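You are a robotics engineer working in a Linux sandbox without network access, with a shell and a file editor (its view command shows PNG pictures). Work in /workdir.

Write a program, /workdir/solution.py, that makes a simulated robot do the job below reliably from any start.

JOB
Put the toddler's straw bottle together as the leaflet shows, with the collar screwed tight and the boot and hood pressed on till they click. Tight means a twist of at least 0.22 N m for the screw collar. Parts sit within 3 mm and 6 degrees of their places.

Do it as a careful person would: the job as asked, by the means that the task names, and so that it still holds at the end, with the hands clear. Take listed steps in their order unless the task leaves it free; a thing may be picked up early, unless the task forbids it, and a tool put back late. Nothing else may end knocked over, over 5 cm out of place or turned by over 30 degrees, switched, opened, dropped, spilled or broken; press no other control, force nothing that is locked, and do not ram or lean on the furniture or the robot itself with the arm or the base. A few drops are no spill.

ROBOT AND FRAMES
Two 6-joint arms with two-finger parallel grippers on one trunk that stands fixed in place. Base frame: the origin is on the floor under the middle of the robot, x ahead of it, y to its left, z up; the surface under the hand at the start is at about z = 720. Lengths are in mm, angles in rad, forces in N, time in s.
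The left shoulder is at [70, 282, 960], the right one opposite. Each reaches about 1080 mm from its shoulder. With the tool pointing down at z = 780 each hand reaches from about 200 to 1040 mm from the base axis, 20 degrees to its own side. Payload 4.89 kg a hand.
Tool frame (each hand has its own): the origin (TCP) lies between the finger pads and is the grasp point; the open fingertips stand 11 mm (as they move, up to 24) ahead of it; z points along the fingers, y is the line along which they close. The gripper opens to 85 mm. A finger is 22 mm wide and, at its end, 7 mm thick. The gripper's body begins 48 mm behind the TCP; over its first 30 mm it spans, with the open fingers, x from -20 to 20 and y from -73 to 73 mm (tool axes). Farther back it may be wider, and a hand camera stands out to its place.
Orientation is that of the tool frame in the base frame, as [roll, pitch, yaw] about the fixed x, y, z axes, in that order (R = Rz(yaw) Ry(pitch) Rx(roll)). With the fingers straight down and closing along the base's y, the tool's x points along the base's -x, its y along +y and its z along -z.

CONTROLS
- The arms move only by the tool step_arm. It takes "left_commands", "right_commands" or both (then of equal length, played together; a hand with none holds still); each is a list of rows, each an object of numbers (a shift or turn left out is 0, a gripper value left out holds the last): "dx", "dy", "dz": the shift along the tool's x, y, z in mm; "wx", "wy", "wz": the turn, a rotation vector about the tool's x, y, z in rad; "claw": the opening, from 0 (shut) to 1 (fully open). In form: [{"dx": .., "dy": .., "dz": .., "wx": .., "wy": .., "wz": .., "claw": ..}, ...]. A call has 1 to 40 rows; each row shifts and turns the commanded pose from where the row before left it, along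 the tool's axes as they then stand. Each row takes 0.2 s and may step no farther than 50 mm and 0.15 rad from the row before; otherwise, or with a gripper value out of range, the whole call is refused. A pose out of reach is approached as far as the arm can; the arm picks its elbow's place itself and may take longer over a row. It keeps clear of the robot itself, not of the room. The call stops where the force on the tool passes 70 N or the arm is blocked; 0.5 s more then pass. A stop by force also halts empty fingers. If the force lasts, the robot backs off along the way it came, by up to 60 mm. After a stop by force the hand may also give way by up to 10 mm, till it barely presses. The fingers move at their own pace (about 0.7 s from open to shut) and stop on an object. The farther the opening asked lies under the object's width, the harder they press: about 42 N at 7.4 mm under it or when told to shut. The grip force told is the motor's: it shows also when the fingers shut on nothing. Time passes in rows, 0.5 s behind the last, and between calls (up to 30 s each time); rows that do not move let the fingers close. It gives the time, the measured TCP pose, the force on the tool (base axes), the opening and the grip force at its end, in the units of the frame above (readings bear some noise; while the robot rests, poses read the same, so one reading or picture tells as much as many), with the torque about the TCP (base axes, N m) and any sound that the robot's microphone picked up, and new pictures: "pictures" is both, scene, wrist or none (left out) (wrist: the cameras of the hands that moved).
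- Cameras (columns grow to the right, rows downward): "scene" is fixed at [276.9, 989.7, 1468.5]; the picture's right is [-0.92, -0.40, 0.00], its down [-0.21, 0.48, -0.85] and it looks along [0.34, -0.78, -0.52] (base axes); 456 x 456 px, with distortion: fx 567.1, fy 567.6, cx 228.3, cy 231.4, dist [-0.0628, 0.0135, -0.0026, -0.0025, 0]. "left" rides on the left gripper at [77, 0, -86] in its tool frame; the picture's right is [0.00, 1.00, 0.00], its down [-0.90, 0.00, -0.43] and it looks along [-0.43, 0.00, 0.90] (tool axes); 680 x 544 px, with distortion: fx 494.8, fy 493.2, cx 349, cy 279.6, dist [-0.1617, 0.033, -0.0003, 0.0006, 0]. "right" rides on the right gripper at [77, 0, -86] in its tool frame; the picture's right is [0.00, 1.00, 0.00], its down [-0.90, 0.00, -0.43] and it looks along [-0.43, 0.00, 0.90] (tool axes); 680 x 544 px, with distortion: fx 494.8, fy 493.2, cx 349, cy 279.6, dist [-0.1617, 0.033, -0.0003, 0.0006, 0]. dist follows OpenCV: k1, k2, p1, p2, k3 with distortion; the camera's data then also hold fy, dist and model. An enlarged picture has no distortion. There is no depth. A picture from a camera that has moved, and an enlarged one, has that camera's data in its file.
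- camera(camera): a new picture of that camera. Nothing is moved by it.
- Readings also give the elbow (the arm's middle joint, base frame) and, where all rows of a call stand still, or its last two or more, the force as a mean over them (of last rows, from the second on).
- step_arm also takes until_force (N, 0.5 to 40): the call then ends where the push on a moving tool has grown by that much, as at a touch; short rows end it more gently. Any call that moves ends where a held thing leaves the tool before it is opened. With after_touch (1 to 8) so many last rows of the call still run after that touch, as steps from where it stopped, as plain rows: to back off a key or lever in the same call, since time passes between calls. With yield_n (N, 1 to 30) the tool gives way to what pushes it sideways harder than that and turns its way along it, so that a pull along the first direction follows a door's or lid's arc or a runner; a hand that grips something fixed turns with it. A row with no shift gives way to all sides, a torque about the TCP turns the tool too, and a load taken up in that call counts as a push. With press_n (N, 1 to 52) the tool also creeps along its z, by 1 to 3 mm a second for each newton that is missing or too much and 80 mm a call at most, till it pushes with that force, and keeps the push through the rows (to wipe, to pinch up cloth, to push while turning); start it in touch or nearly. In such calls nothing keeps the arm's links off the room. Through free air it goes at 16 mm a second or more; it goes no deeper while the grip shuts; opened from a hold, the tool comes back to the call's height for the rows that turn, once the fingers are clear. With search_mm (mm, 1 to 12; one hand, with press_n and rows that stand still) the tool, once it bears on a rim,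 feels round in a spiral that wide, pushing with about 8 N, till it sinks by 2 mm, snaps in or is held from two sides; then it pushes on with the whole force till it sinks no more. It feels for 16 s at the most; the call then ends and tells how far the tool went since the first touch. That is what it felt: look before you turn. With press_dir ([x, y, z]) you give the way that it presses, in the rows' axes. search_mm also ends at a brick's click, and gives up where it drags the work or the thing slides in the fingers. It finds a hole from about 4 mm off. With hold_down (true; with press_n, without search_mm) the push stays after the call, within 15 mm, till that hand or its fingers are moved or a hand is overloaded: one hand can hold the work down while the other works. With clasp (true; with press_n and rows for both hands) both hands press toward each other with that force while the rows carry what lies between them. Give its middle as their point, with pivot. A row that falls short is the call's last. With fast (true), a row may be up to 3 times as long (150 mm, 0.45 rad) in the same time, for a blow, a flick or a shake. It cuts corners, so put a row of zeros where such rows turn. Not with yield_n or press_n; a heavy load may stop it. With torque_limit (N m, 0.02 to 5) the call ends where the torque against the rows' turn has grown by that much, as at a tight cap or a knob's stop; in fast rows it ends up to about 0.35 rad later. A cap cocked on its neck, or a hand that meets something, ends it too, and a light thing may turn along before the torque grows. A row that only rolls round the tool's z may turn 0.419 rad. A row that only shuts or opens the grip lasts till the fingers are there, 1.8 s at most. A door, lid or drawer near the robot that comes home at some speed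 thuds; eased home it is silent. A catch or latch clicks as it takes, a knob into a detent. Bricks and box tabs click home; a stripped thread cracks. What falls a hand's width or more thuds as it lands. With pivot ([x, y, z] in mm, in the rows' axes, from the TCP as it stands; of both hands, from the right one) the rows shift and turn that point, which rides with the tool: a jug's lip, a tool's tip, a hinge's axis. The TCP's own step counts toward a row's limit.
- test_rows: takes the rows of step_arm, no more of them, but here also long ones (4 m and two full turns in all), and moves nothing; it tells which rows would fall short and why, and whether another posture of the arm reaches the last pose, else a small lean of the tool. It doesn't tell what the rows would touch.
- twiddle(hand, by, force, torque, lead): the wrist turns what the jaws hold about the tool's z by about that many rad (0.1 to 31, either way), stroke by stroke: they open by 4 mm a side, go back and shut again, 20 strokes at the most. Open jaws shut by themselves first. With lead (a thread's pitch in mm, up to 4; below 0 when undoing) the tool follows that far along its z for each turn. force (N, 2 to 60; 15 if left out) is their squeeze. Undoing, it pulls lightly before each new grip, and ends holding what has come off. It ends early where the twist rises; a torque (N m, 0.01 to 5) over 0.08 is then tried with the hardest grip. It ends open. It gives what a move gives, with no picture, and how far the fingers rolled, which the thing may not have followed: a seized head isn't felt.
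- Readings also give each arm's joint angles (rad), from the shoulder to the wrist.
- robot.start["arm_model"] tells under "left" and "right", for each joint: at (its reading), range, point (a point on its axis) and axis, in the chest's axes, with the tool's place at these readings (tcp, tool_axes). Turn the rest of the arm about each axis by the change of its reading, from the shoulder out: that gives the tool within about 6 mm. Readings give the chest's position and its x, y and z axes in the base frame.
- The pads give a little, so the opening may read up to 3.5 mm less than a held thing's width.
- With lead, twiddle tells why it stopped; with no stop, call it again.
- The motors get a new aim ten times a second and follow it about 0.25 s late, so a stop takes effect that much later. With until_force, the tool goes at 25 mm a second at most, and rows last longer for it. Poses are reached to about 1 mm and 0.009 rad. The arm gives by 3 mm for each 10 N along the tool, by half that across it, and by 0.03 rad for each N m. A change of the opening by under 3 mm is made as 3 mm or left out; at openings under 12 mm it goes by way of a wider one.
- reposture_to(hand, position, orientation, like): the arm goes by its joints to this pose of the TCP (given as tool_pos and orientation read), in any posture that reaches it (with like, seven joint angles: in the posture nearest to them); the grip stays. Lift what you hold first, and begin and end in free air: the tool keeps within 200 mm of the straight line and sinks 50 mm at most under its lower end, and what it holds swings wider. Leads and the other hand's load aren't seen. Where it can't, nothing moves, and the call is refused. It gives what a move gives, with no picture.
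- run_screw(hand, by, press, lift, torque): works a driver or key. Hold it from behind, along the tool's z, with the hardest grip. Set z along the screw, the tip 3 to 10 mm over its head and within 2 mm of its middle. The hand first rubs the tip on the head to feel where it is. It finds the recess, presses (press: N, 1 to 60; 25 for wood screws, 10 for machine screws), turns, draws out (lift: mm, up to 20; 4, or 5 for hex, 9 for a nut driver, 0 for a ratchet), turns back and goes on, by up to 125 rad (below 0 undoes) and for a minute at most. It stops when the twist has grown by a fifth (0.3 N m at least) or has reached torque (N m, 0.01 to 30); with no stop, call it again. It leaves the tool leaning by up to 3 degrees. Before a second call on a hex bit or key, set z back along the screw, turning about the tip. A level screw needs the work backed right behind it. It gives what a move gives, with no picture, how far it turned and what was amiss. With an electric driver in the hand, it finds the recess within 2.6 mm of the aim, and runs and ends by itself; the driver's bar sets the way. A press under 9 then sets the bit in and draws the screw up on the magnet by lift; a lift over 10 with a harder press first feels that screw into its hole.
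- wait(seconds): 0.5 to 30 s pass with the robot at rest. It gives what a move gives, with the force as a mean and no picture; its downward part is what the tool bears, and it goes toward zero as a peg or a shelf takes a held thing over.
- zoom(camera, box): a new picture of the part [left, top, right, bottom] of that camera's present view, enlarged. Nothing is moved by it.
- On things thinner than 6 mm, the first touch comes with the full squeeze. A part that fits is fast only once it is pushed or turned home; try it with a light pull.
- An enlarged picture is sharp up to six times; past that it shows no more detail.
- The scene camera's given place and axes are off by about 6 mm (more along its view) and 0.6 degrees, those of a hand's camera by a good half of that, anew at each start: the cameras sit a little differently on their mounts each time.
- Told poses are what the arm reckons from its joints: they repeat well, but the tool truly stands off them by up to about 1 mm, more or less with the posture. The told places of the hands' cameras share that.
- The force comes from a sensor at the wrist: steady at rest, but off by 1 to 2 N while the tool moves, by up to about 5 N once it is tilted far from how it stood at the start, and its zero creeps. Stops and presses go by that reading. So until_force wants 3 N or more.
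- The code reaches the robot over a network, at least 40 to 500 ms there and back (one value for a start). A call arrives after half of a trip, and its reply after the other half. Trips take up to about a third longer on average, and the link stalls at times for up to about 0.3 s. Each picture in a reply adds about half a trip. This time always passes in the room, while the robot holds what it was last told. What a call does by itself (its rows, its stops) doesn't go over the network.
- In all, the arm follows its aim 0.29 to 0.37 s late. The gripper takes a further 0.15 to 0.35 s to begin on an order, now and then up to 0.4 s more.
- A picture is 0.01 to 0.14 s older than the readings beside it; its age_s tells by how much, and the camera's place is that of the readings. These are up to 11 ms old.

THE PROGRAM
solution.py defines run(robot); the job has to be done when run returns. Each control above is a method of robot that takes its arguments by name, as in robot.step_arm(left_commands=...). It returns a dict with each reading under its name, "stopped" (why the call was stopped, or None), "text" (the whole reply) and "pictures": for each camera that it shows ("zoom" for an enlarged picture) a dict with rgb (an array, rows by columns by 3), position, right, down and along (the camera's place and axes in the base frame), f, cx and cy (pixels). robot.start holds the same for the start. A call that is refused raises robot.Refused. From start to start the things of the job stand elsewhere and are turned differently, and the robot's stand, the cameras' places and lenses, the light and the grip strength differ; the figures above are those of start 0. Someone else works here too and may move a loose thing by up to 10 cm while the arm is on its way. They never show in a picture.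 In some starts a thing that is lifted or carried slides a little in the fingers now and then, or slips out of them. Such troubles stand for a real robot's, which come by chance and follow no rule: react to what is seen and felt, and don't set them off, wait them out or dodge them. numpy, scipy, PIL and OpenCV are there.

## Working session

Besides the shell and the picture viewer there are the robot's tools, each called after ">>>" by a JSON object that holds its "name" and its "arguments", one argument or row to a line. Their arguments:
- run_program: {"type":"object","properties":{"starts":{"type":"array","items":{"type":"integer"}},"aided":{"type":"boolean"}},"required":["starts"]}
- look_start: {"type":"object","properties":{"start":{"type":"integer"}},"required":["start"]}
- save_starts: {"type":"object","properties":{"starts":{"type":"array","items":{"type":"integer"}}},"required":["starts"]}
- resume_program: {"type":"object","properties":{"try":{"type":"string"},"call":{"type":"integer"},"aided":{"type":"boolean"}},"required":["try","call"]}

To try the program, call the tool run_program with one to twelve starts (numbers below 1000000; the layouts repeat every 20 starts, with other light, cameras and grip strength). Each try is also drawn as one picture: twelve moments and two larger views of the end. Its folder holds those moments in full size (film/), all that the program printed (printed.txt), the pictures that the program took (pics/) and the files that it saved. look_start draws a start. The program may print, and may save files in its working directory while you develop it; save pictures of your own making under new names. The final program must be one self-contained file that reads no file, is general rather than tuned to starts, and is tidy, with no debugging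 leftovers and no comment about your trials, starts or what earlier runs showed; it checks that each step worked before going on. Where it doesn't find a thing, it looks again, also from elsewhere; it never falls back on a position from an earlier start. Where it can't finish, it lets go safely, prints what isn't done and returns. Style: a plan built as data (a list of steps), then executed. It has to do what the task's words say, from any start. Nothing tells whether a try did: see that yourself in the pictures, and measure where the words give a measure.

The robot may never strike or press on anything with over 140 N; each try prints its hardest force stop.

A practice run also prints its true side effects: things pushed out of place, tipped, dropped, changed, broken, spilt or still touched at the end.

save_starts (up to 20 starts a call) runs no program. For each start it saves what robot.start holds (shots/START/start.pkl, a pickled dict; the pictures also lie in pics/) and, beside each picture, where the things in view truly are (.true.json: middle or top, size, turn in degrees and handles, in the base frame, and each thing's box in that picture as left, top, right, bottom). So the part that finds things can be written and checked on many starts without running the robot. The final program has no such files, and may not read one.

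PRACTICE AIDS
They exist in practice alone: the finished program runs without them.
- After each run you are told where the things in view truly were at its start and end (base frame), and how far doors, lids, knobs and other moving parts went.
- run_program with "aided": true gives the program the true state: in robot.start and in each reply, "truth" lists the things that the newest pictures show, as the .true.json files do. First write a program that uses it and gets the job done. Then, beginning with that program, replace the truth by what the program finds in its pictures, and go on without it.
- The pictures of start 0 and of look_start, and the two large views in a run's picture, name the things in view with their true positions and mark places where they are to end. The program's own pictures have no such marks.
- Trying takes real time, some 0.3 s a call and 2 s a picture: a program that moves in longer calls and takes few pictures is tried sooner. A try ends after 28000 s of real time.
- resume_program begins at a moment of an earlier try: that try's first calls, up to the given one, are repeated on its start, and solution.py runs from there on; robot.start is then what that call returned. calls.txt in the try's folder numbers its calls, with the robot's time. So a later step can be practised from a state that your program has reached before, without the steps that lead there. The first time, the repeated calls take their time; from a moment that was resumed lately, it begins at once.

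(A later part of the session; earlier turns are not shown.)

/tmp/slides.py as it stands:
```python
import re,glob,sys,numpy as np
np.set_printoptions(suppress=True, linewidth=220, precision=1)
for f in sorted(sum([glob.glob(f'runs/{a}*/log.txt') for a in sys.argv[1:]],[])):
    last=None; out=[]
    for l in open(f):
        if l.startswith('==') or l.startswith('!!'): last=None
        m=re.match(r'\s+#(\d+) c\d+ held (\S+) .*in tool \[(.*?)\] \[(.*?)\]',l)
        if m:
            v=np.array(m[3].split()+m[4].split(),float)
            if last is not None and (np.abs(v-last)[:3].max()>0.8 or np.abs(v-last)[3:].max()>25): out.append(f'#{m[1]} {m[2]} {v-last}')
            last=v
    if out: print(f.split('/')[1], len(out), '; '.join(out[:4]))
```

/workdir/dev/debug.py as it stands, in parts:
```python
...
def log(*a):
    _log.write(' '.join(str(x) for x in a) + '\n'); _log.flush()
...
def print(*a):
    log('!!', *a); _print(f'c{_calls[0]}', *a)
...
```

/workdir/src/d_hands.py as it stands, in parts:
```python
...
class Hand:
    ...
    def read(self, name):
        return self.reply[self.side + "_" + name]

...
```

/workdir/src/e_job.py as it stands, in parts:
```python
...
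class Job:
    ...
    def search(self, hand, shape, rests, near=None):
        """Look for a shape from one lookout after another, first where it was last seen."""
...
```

>>> {"name": "run_program", "arguments": {
  "starts": [144,146,148,151,153,154,156,158,165,160,163,172]
}}

```text
start 144: the program ran to its end; ended at 638 s after 436 calls; force stops 0; side effects: none; picture: runs/065_start144/film.png
truly, at the start (base frame, mm): bottle boot middle [613.0, 139.0, 733.0], turned -169.0 degrees; handle ring middle [765.0, 297.0, 760.0], turned -92.0 degrees; neck ring middle [639.0, 266.0, 734.0], turned -2.0 degrees; straw disc middle [615.0, -68.0, 736.0], turned 0.0 degrees; valve straw middle [775.0, -159.0, 795.0], turned 0.0 degrees; drinking spout middle [615.0, -158.0, 745.0], turned 0.0 degrees; toddler bottle middle [642.0, 361.0, 789.0], turned -92.0 degrees; screw collar middle [695.0, -68.0, 740.0], turned 0.0 degrees; spout hood middle [777.0, -74.0, 745.0], turned 0.0 degrees; straw bottle tray middle [700.0, 309.0, 756.0], turned -92.0 degrees; lid parts tray middle [695.0, -113.0, 742.0], turned -90.0 degrees
truly, at the end (base frame, mm): bottle boot middle [613.0, 139.0, 733.0], turned -169.0 degrees; handle ring middle [613.0, 139.0, 803.0], turned -97.0 degrees; neck ring middle [613.0, 139.0, 837.0], turned 0.0 degrees; straw disc middle [614.0, 139.0, 855.0], turned 0.0 degrees; toddler bottle middle [613.0, 139.0, 790.0], turned -92.0 degrees; screw collar middle [613.0, 139.0, 855.0], turned -6.0 degrees; spout hood middle [613.0, 139.0, 886.0], turned 86.0 degrees; straw bottle tray middle [700.0, 309.0, 756.0], turned -92.0 degrees
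c182 Trouble with the step 'put the neck ring on': the ring hung on the neck.
c195 Trouble with the step 'put the neck ring on': the ring hung on the neck.
c389 Trouble with the step 'put the hood on': the fingers did not shut on the hood.
c433 The bottle is put together.

start 146: the program ran to its end; ended at 714 s after 408 calls; force stops 0; side effects: none; picture: runs/065_start146/film.png
truly, at the start (base frame, mm): bottle boot middle [644.0, 69.0, 733.0], turned 115.0 degrees; handle ring middle [802.0, 257.0, 760.0], turned -86.0 degrees; neck ring middle [680.0, 213.0, 734.0], turned 4.0 degrees; straw disc middle [665.0, -96.0, 736.0], turned 0.0 degrees; valve straw middle [825.0, -187.0, 795.0], turned 0.0 degrees; drinking spout middle [665.0, -186.0, 745.0], turned 0.0 degrees; toddler bottle middle [672.0, 307.0, 789.0], turned -86.0 degrees; screw collar middle [745.0, -96.0, 740.0], turned 0.0 degrees; spout hood middle [827.0, -102.0, 745.0], turned 0.0 degrees; lid parts tray middle [745.0, -141.0, 742.0], turned -90.0 degrees; straw bottle tray middle [736.0, 262.0, 756.0], turned -86.0 degrees
truly, at the end (base frame, mm): bottle boot middle [646.0, 69.0, 733.0], turned 115.0 degrees; handle ring middle [646.0, 69.0, 803.0], turned -85.0 degrees; neck ring middle [646.0, 69.0, 837.0], turned 5.0 degrees; straw disc middle [646.0, 69.0, 856.0], turned -3.0 degrees; toddler bottle middle [646.0, 69.0, 790.0], turned -85.0 degrees; screw collar middle [646.0, 69.0, 855.0], turned -8.0 degrees; spout hood middle [646.0, 69.0, 887.0], turned 0.0 degrees
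c405 The bottle is put together.

start 148: the program ran to its end; ended at 592 s after 395 calls; force stops 0; side effects: none; picture: runs/065_start148/film.png
truly, at the start (base frame, mm): bottle boot middle [740.0, -37.0, 733.0], turned 74.0 degrees; handle ring middle [800.0, 179.0, 760.0], turned -85.0 degrees; neck ring middle [679.0, 134.0, 734.0], turned 5.0 degrees; straw disc middle [644.0, -153.0, 736.0], turned 0.0 degrees; valve straw middle [803.0, -245.0, 795.0], turned 0.0 degrees; drinking spout middle [644.0, -243.0, 745.0], turned 0.0 degrees; toddler bottle middle [671.0, 228.0, 789.0], turned -85.0 degrees; screw collar middle [724.0, -154.0, 740.0], turned 0.0 degrees; spout hood middle [806.0, -160.0, 745.0], turned 0.0 degrees; straw bottle tray middle [735.0, 183.0, 756.0], turned -85.0 degrees; lid parts tray middle [724.0, -199.0, 742.0], turned -90.0 degrees
truly, at the end (base frame, mm): bottle boot middle [740.0, -37.0, 733.0], turned 74.0 degrees; handle ring middle [740.0, -37.0, 803.0], turned -87.0 degrees; neck ring middle [740.0, -38.0, 837.0], turned 5.0 degrees; toddler bottle middle [740.0, -37.0, 790.0], turned -85.0 degrees; screw collar middle [740.0, -37.0, 855.0], turned -6.0 degrees; spout hood middle [740.0, -37.0, 886.0], turned 0.0 degrees
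c392 The bottle is put together.

start 151: the program ran to its end; ended at 628 s after 407 calls; force stops 0; side effects: none; picture: runs/065_start151/film.png
truly, at the start (base frame, mm): bottle boot middle [643.0, -21.0, 733.0], turned 45.0 degrees; handle ring middle [822.0, 181.0, 760.0], turned -85.0 degrees; neck ring middle [701.0, 134.0, 734.0], turned 5.0 degrees; straw disc middle [669.0, -146.0, 736.0], turned 0.0 degrees; valve straw middle [828.0, -236.0, 795.0], turned 0.0 degrees; drinking spout middle [668.0, -236.0, 745.0], turned 0.0 degrees; toddler bottle middle [692.0, 229.0, 789.0], turned -85.0 degrees; screw collar middle [749.0, -146.0, 740.0], turned 0.0 degrees; spout hood middle [831.0, -151.0, 745.0], turned 0.0 degrees; lid parts tray middle [749.0, -191.0, 742.0], turned -90.0 degrees; straw bottle tray middle [756.0, 185.0, 756.0], turned -85.0 degrees
truly, at the end (base frame, mm): bottle boot middle [644.0, -21.0, 733.0], turned 45.0 degrees; handle ring middle [645.0, -20.0, 803.0], turned -82.0 degrees; neck ring middle [644.0, -20.0, 837.0], turned -2.0 degrees; toddler bottle middle [644.0, -21.0, 790.0], turned -83.0 degrees; screw collar middle [644.0, -21.0, 855.0], turned -6.0 degrees; spout hood middle [644.0, -21.0, 886.0], turned 0.0 degrees
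c404 The bottle is put together.

start 153: the program ran to its end; ended at 665 s after 401 calls; force stops 0; side effects: none; picture: runs/065_start153/film.png
truly, at the start (base frame, mm): bottle boot middle [704.0, -21.0, 733.0], turned 38.0 degrees; handle ring middle [813.0, 208.0, 760.0], turned -82.0 degrees; neck ring middle [694.0, 157.0, 734.0], turned 8.0 degrees; straw disc middle [657.0, -168.0, 736.0], turned 3.0 degrees; valve straw middle [822.0, -249.0, 795.0], turned 3.0 degrees; drinking spout middle [663.0, -258.0, 745.0], turned 3.0 degrees; toddler bottle middle [681.0, 251.0, 789.0], turned -82.0 degrees; screw collar middle [737.0, -164.0, 740.0], turned 3.0 degrees; spout hood middle [819.0, -164.0, 745.0], turned 3.0 degrees; straw bottle tray middle [747.0, 209.0, 756.0], turned -82.0 degrees; straw bottle leaflet middle [998.0, 107.0, 853.0], turned -90.0 degrees; lid parts tray middle [740.0, -208.0, 742.0], turned -87.0 degrees
truly, at the end (base frame, mm): bottle boot middle [705.0, -22.0, 733.0], turned 35.0 degrees; handle ring middle [704.0, -22.0, 803.0], turned -79.0 degrees; neck ring middle [705.0, -23.0, 837.0], turned 7.0 degrees; toddler bottle middle [705.0, -22.0, 790.0], turned -84.0 degrees; screw collar middle [705.0, -22.0, 855.0], turned -4.0 degrees; spout hood middle [705.0, -22.0, 887.0], turned 4.0 degrees
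c398 The bottle is put together.

start 154: the program ran to its end; ended at 658 s after 422 calls; force stops 0; side effects: none; picture: runs/065_start154/film.png
truly, at the start (base frame, mm): bottle boot middle [658.0, -21.0, 733.0], turned -171.0 degrees; handle ring middle [809.0, 208.0, 760.0], turned -89.0 degrees; neck ring middle [685.0, 171.0, 734.0], turned 1.0 degrees; straw disc middle [669.0, -141.0, 736.0], turned -6.0 degrees; valve straw middle [820.0, -247.0, 795.0], turned -6.0 degrees; drinking spout middle [661.0, -231.0, 745.0], turned -6.0 degrees; toddler bottle middle [683.0, 265.0, 789.0], turned -89.0 degrees; screw collar middle [749.0, -149.0, 740.0], turned -6.0 degrees; spout hood middle [830.0, -162.0, 745.0], turned -6.0 degrees; straw bottle tray middle [744.0, 217.0, 756.0], turned -89.0 degrees; lid parts tray middle [745.0, -194.0, 742.0], turned -96.0 degrees
truly, at the end (base frame, mm): bottle boot middle [659.0, -21.0, 733.0], turned -172.0 degrees; handle ring middle [659.0, -20.0, 803.0], turned -89.0 degrees; neck ring middle [660.0, -20.0, 837.0], turned 4.0 degrees; straw disc middle [659.0, -20.0, 856.0], turned -8.0 degrees; toddler bottle middle [659.0, -21.0, 790.0], turned -86.0 degrees; screw collar middle [659.0, -21.0, 855.0], turned -13.0 degrees; spout hood middle [659.0, -21.0, 887.0], turned -11.0 degrees
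c179 Trouble with the step 'put the neck ring on': the ring hung on the neck.
c419 The bottle is put together.

start 156: the program ran to its end; ended at 577 s after 395 calls; force stops 0; side effects: none; picture: runs/065_start156/film.png
truly, at the start (base frame, mm): bottle boot middle [654.0, 14.0, 733.0], turned 162.0 degrees; handle ring middle [816.0, 188.0, 760.0], turned -85.0 degrees; neck ring middle [694.0, 142.0, 734.0], turned 5.0 degrees; straw disc middle [665.0, -160.0, 736.0], turned 8.0 degrees; valve straw middle [836.0, -227.0, 795.0], turned 8.0 degrees; drinking spout middle [678.0, -249.0, 745.0], turned 8.0 degrees; toddler bottle middle [686.0, 237.0, 789.0], turned -85.0 degrees; screw collar middle [744.0, -149.0, 740.0], turned 8.0 degrees; spout hood middle [826.0, -142.0, 745.0], turned 8.0 degrees; straw bottle tray middle [750.0, 192.0, 756.0], turned -85.0 degrees; lid parts tray middle [751.0, -193.0, 742.0], turned -82.0 degrees
truly, at the end (base frame, mm): bottle boot middle [656.0, 16.0, 733.0], turned 163.0 degrees; handle ring middle [655.0, 16.0, 803.0], turned -89.0 degrees; neck ring middle [655.0, 16.0, 837.0], turned 0.0 degrees; toddler bottle middle [656.0, 16.0, 790.0], turned -85.0 degrees; screw collar middle [656.0, 16.0, 855.0], turned 1.0 degrees; spout hood middle [656.0, 16.0, 887.0], turned 9.0 degrees
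c392 The bottle is put together.

start 158: the program ran to its end; ended at 658 s after 441 calls; force stops 0; side effects: none; picture: runs/065_start158/film.png
truly, at the start (base frame, mm): bottle boot middle [649.0, 68.0, 733.0], turned -148.0 degrees; handle ring middle [813.0, 237.0, 760.0], turned -88.0 degrees; neck ring middle [689.0, 197.0, 734.0], turned 2.0 degrees; straw disc middle [654.0, -94.0, 736.0], turned 0.0 degrees; valve straw middle [815.0, -182.0, 795.0], turned 0.0 degrees; drinking spout middle [655.0, -184.0, 745.0], turned 0.0 degrees; toddler bottle middle [686.0, 292.0, 789.0], turned -88.0 degrees; screw collar middle [734.0, -93.0, 740.0], turned 0.0 degrees; spout hood middle [816.0, -97.0, 745.0], turned 0.0 degrees; lid parts tray middle [735.0, -138.0, 742.0], turned -90.0 degrees; straw bottle tray middle [748.0, 245.0, 756.0], turned -88.0 degrees; straw bottle leaflet middle [1004.0, 50.0, 853.0], turned -89.0 degrees
truly, at the end (base frame, mm): bottle boot middle [650.0, 69.0, 733.0], turned -148.0 degrees; handle ring middle [650.0, 68.0, 803.0], turned -93.0 degrees; neck ring middle [650.0, 68.0, 837.0], turned 1.0 degrees; straw disc middle [650.0, 68.0, 856.0], turned -10.0 degrees; toddler bottle middle [650.0, 69.0, 790.0], turned -87.0 degrees; screw collar middle [650.0, 69.0, 855.0], turned -7.0 degrees; spout hood middle [650.0, 69.0, 887.0], turned 0.0 degrees
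c75 Trouble with the step 'stand the bottle in the boot': the bottle slipped out of the fingers.
c198 Trouble with the step 'put the neck ring on': the ring hung on the neck.
c218 Trouble with the step 'put the disc in': the fingers did not shut on the disc.
c438 The bottle is put together.

start 165: the program ran to its end; ended at 633 s after 439 calls; force stops 0; side effects: none; picture: runs/065_start165/film.png
truly, at the start (base frame, mm): bottle boot middle [694.0, 55.0, 733.0], turned 82.0 degrees; handle ring middle [868.0, 248.0, 760.0], turned -94.0 degrees; neck ring middle [741.0, 221.0, 734.0], turned -4.0 degrees; straw disc middle [717.0, -99.0, 736.0], turned -3.0 degrees; valve straw middle [873.0, -196.0, 795.0], turned -3.0 degrees; drinking spout middle [713.0, -189.0, 745.0], turned -3.0 degrees; toddler bottle middle [748.0, 316.0, 789.0], turned -94.0 degrees; screw collar middle [797.0, -103.0, 740.0], turned -3.0 degrees; spout hood middle [879.0, -111.0, 745.0], turned -3.0 degrees; lid parts tray middle [795.0, -148.0, 742.0], turned -93.0 degrees; straw bottle tray middle [804.0, 262.0, 756.0], turned -94.0 degrees
truly, at the end (base frame, mm): bottle boot middle [697.0, 54.0, 733.0], turned 82.0 degrees; handle ring middle [696.0, 54.0, 803.0], turned -97.0 degrees; neck ring middle [697.0, 55.0, 837.0], turned 2.0 degrees; straw disc middle [697.0, 54.0, 856.0], turned -2.0 degrees; toddler bottle middle [697.0, 54.0, 790.0], turned -94.0 degrees; screw collar middle [697.0, 54.0, 855.0], turned -10.0 degrees; spout hood middle [697.0, 54.0, 887.0], turned -3.0 degrees
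c186 Trouble with the step 'put the neck ring on': the ring hung on the neck.
c436 The bottle is put together.

start 160: the program ran to its end; ended at 588 s after 397 calls; force stops 0; side effects: none; picture: runs/065_start160/film.png
truly, at the start (base frame, mm): bottle boot middle [654.0, 79.0, 733.0], turned 163.0 degrees; handle ring middle [830.0, 258.0, 760.0], turned -85.0 degrees; neck ring middle [708.0, 212.0, 734.0], turned 5.0 degrees; straw disc middle [660.0, -79.0, 736.0], turned -4.0 degrees; valve straw middle [814.0, -179.0, 795.0], turned -4.0 degrees; drinking spout middle [654.0, -169.0, 745.0], turned -4.0 degrees; toddler bottle middle [700.0, 307.0, 789.0], turned -85.0 degrees; screw collar middle [740.0, -84.0, 740.0], turned -4.0 degrees; spout hood middle [821.0, -95.0, 745.0], turned -4.0 degrees; lid parts tray middle [737.0, -129.0, 742.0], turned -94.0 degrees; straw bottle tray middle [764.0, 262.0, 756.0], turned -85.0 degrees
truly, at the end (base frame, mm): bottle boot middle [654.0, 76.0, 733.0], turned 162.0 degrees; handle ring middle [654.0, 77.0, 803.0], turned -87.0 degrees; neck ring middle [655.0, 76.0, 837.0], turned 6.0 degrees; straw disc middle [654.0, 77.0, 856.0], turned -8.0 degrees; toddler bottle middle [654.0, 76.0, 790.0], turned -86.0 degrees; screw collar middle [654.0, 76.0, 855.0], turned -12.0 degrees; spout hood middle [654.0, 76.0, 887.0], turned -4.0 degrees
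c394 The bottle is put together.

start 163: the program ran to its end; ended at 664 s after 397 calls; force stops 0; side effects: none; picture: runs/065_start163/film.png
truly, at the start (base frame, mm): bottle boot middle [696.0, 2.0, 733.0], turned -52.0 degrees; handle ring middle [820.0, 204.0, 760.0], turned -84.0 degrees; neck ring middle [700.0, 155.0, 734.0], turned 6.0 degrees; straw disc middle [656.0, -121.0, 736.0], turned -15.0 degrees; valve straw middle [786.0, -251.0, 795.0], turned -15.0 degrees; drinking spout middle [632.0, -208.0, 745.0], turned -15.0 degrees; toddler bottle middle [689.0, 249.0, 789.0], turned -84.0 degrees; screw collar middle [733.0, -143.0, 740.0], turned -15.0 degrees; spout hood middle [811.0, -169.0, 745.0], turned -15.0 degrees; straw bottle tray middle [755.0, 206.0, 756.0], turned -84.0 degrees; lid parts tray middle [721.0, -186.0, 742.0], turned -105.0 degrees
truly, at the end (base frame, mm): bottle boot middle [697.0, 1.0, 733.0], turned -52.0 degrees; handle ring middle [697.0, 1.0, 803.0], turned -87.0 degrees; neck ring middle [697.0, 0.0, 837.0], turned 7.0 degrees; straw disc middle [697.0, 1.0, 855.0], turned -8.0 degrees; toddler bottle middle [697.0, 1.0, 790.0], turned -83.0 degrees; screw collar middle [697.0, 1.0, 855.0], turned -22.0 degrees; spout hood middle [697.0, 1.0, 886.0], turned -15.0 degrees
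c394 The bottle is put together.

start 172: the program ran to its end; ended at 652 s after 398 calls; force stops 0; side effects: none; picture: runs/065_start172/film.png
truly, at the start (base frame, mm): bottle boot middle [597.0, 79.0, 733.0], turned 151.0 degrees; handle ring middle [766.0, 291.0, 760.0], turned -77.0 degrees; neck ring middle [652.0, 228.0, 734.0], turned 13.0 degrees; straw disc middle [616.0, -75.0, 736.0], turned 3.0 degrees; valve straw middle [781.0, -156.0, 795.0], turned 3.0 degrees; drinking spout middle [621.0, -164.0, 745.0], turned 3.0 degrees; toddler bottle middle [631.0, 321.0, 789.0], turned -77.0 degrees; screw collar middle [696.0, -70.0, 740.0], turned 3.0 degrees; spout hood middle [778.0, -71.0, 745.0], turned 3.0 degrees; lid parts tray middle [698.0, -115.0, 742.0], turned -87.0 degrees; straw bottle tray middle [700.0, 286.0, 756.0], turned -77.0 degrees
truly, at the end (base frame, mm): bottle boot middle [598.0, 79.0, 733.0], turned 151.0 degrees; handle ring middle [597.0, 79.0, 803.0], turned -77.0 degrees; neck ring middle [597.0, 79.0, 837.0], turned 13.0 degrees; straw disc middle [598.0, 79.0, 856.0], turned 2.0 degrees; toddler bottle middle [598.0, 79.0, 790.0], turned -77.0 degrees; screw collar middle [598.0, 79.0, 855.0], turned -4.0 degrees; spout hood middle [598.0, 79.0, 887.0], turned 3.0 degrees; straw bottle tray middle [700.0, 286.0, 756.0], turned -77.0 degrees
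c395 The bottle is put together.
```

```bash
cd /workdir; for r in runs/065_*; do echo $(basename $r) $(grep -h "POISE" $r/log.txt) $(grep -h "drop seated" $r/log.txt | awk '{print "| seat", $4, "askew", $(NF>14?9:9)}' | tr '\n' ' '); done | cut -c1-170; python /tmp/slides.py 065
```

```text
065_start144 POISE lead 4.3 nudges 4 off [-0.23 1.71] up 2.1 | seat 0.73 askew 0.97 | seat 0.76 askew 0.95 | seat 0.94 askew 0.91
065_start146 POISE lead 2.8 nudges 3 off [-0.77 3.04] up 1.8 | seat 0.95 askew 0.96
065_start148 POISE lead 3.7 nudges 2 off [-0.34 2.59] up 1.0 | seat 0.94 askew 0.95
065_start151 POISE lead 4.1 nudges 2 off [-0.92 2.85] up 1.1 | seat 0.97 askew 0.96
065_start153 POISE lead 3.1 nudges 5 off [-0.48 2.13] up 1.9 | seat 0.96 askew 0.94
065_start154 POISE lead 4.1 nudges 1 off [-0.11 1.38] up 1.1 | seat 0.69 askew 0.94 | seat 0.95 askew 0.95
065_start156 POISE lead 3.5 nudges 4 off [-0.26 3.01] up 1.8 | seat 0.93 askew 0.94
065_start158 POISE lead 4.3 nudges 9 off [-0.42 1.66] up 1.8 | seat 0.83 askew 0.95 | seat 0.96 askew 0.94
065_start160 POISE lead 3.8 nudges 4 off [-0.47 2.98] up 2.0 | seat 0.95 askew 0.98
065_start163 POISE lead 3.4 nudges 2 off [-0.07 2.26] up 1.1 | seat 0.85 askew 0.91
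065_start165 POISE lead 2.6 nudges 4 off [-0.52 3.99] up 1.2 | seat 0.77 askew 0.97 | seat 0.95 askew 0.96
065_start172 POISE lead 1.3 nudges 4 off [1.09 2.78] up 1.8 | seat 0.96 askew 0.94
```

```bash
cd /workdir; cat > /tmp/rings.py <<'EOF'
import re,glob,sys,numpy as np
np.set_printoptions(suppress=True, precision=2)
for f in sorted(sum([glob.glob(f'runs/{a}*/log.txt') for a in sys.argv[1:]],[])):
    t=open(f).read()
    if '== put the neck ring' not in t: continue
    t=t[t.index('== put the neck ring'):]; pos=None; floor=None; out=None; w=None; rel=None
    for l in t.split('\n'):
        m=re.search(r' p\[(.*?)\] o\[(.*?)\].* w([\d.]+)',l)
        if m:
            pos=np.array(m[1].split(','),float); yaw=float(m[2].split()[2]); w=float(m[3])
            if floor is not None and rel is None and w>10: rel=pos
        m=re.search(r'held ring \[(.*?)\] ax \[(.*?)\] in tool \[(.*?)\]',l)
        if m: held=np.array(m[1].split(),float); at=pos; intool=np.array(m[3].split(),float)
        m=re.search(r'meas bottle \[(.*?)\] dtop .* ax \[(.*?)\]',l)
        if m and rel is None:
            b=np.array(m[1].split(),float); b[:2]+=np.array(m[2].split(),float)*.14; floor=at+b-held; y=np.array([np.sin(yaw),-np.cos(yaw)])
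        m=re.search(r'drop seated (\S+) \[(.*?)\] askew (\S+) \[(.*?)\] \[(.*?)\]',l)
        if m:
            o=(rel-floor)[:2]; ax=np.array(m[5].split(),float)[:2]; hung=float(m[3])-float(m[1])>.1 and float(m[4].split()[2])-b[2]-115>7
            print(f.split('/')[1], f'lead {24-intool[2]:.1f} out {o@y:5.2f} side {o@[y[1],-y[0]]:5.2f} tips {rel[2]-24-b[2]-135:.1f} x {intool[0]:.1f}', ('HUNG high side out %.2f side %.2f'%(-ax@y, -ax@[y[1],-y[0]])) if hung else '', m[1], m[3]); break
EOF
python /tmp/rings.py 065 056 057 058 059 | sort -k5,5 -n; echo; python /tmp/rings.py 047 049 | sort -k5,5 -n | cut -c1-70
```

```text
056_start125 lead 16.5 out  0.01 side  0.72 tips 0.9 x 0.2  0.93 0.94
065_start172 lead 1.3 out  0.14 side -0.11 tips 2.3 x 0.4  0.96 0.94
065_start146 lead 2.8 out  0.15 side -0.34 tips 1.5 x 0.5  0.95 0.96
057_start125 lead 4.0 out  0.19 side -0.02 tips 1.4 x 0.4 HUNG high side out 0.29 side -0.01 0.76 0.97
065_start151 lead 4.1 out  0.62 side  0.19 tips 1.0 x -0.0  0.97 0.96
065_start158 lead 4.3 out  0.76 side -0.08 tips 1.1 x 0.6 HUNG high side out 0.01 side 0.32 0.83 0.95
065_start154 lead 4.1 out  0.88 side  0.06 tips 0.4 x 0.2 HUNG high side out 0.27 side 0.02 0.69 0.94
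065_start144 lead 4.3 out  0.91 side -0.67 tips 1.0 x -0.8 HUNG high side out 0.33 side 0.04 0.73 0.97
065_start163 lead 3.4 out  0.92 side  0.79 tips 0.7 x 0.7  0.85 0.91
065_start148 lead 3.7 out  1.12 side -0.17 tips 1.0 x 0.6  0.94 0.95
065_start160 lead 3.8 out  1.18 side -0.30 tips 2.2 x 0.2  0.95 0.98
065_start156 lead 3.5 out  1.22 side -0.48 tips 1.0 x 0.6  0.93 0.94
065_start165 lead 2.6 out  1.26 side -0.42 tips 1.6 x -0.1 HUNG high side out -0.24 side 0.12 0.77 0.97
065_start153 lead 3.1 out  1.52 side -0.25 tips 1.8 x 0.1  0.96 0.94
059_start108 lead 2.6 out  2.06 side -0.18 tips 1.9 x 0.6 HUNG high side out 0.29 side -0.07 0.82 0.98

047_start40 lead 1.0 out -0.83 side  0.20 tips 0.4 x 0.2  0.96 0.93
047_start111 lead 1.4 out -0.62 side -0.09 tips 0.4 x 0.1  0.89 0.98
047_start104 lead 0.3 out -0.42 side  0.43 tips 2.4 x 0.8  0.97 0.93
047_start116 lead 0.4 out -0.31 side  0.51 tips 2.2 x 0.3  0.95 0.95
047_start113 lead 1.8 out -0.26 side  0.03 tips 0.5 x -0.2  0.94 0.94
047_start106 lead 0.7 out -0.23 side  0.28 tips 1.2 x 0.5  0.98 0.96
047_start114 lead 0.4 out -0.23 side -0.41 tips 1.0 x 0.1  0.94 0.96
047_start107 lead 0.3 out -0.21 side -0.06 tips 0.6 x -0.0  0.98 0.92
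047_start118 lead 0.9 out -0.07 side -0.38 tips 1.4 x 0.3  0.96 0.95
047_start108 lead 0.0 out -0.01 side  0.08 tips 1.9 x 0.5  0.96 0.96
049_start125 lead 1.0 out  0.02 side  0.27 tips 0.6 x 0.5  0.98 0.91
047_start41 lead 0.6 out  0.09 side -0.04 tips 1.5 x 0.5  0.96 0.94
047_start119 lead 1.3 out  0.22 side -0.56 tips 1.2 x 0.5  0.92 0.95
```

```bash
cd /workdir; python - <<'EOF'
import re,glob,numpy as np
R=[]
for f in sorted(glob.glob('runs/0[4-6]*/log.txt')):
    for m in re.finditer(r'drop seated (\S+) \[(.*?)\] askew (\S+) \[(.*?)\] \[(.*?)\]',open(f).read()):
        R.append((round(float(m[4].split()[2])-835.7,1), round(float(m[3])-float(m[1]),2)))
print(sorted(r for r in R if r[0]>5.5 or r[1]>0.03))
EOF
```

```text
[(3.2, 0.06), (5.2, 0.09), (5.6, -0.08), (5.8, -0.02), (5.9, 0.03), (6.2, 0.0), (6.3, 0.0), (6.8, -0.06), (7.1, -0.02), (7.9, -0.07), (8.6, -0.03), (9.4, 0.11), (10.5, 0.06), (10.6, 0.01), (10.6, 0.12), (10.9, -0.08), (10.9, 0.18), (11.0, 0.17), (11.1, 0.19), (11.2, 0.18), (11.4, 0.29), (11.4, 0.29), (11.7, 0.16), (12.4, 0.4), (12.5, 0.2), (12.5, 0.22), (12.5, 0.25), (12.6, 0.19), (12.7, 0.21), (12.8, 0.21), (13.3, 0.24), (14.1, 0.26)]
```

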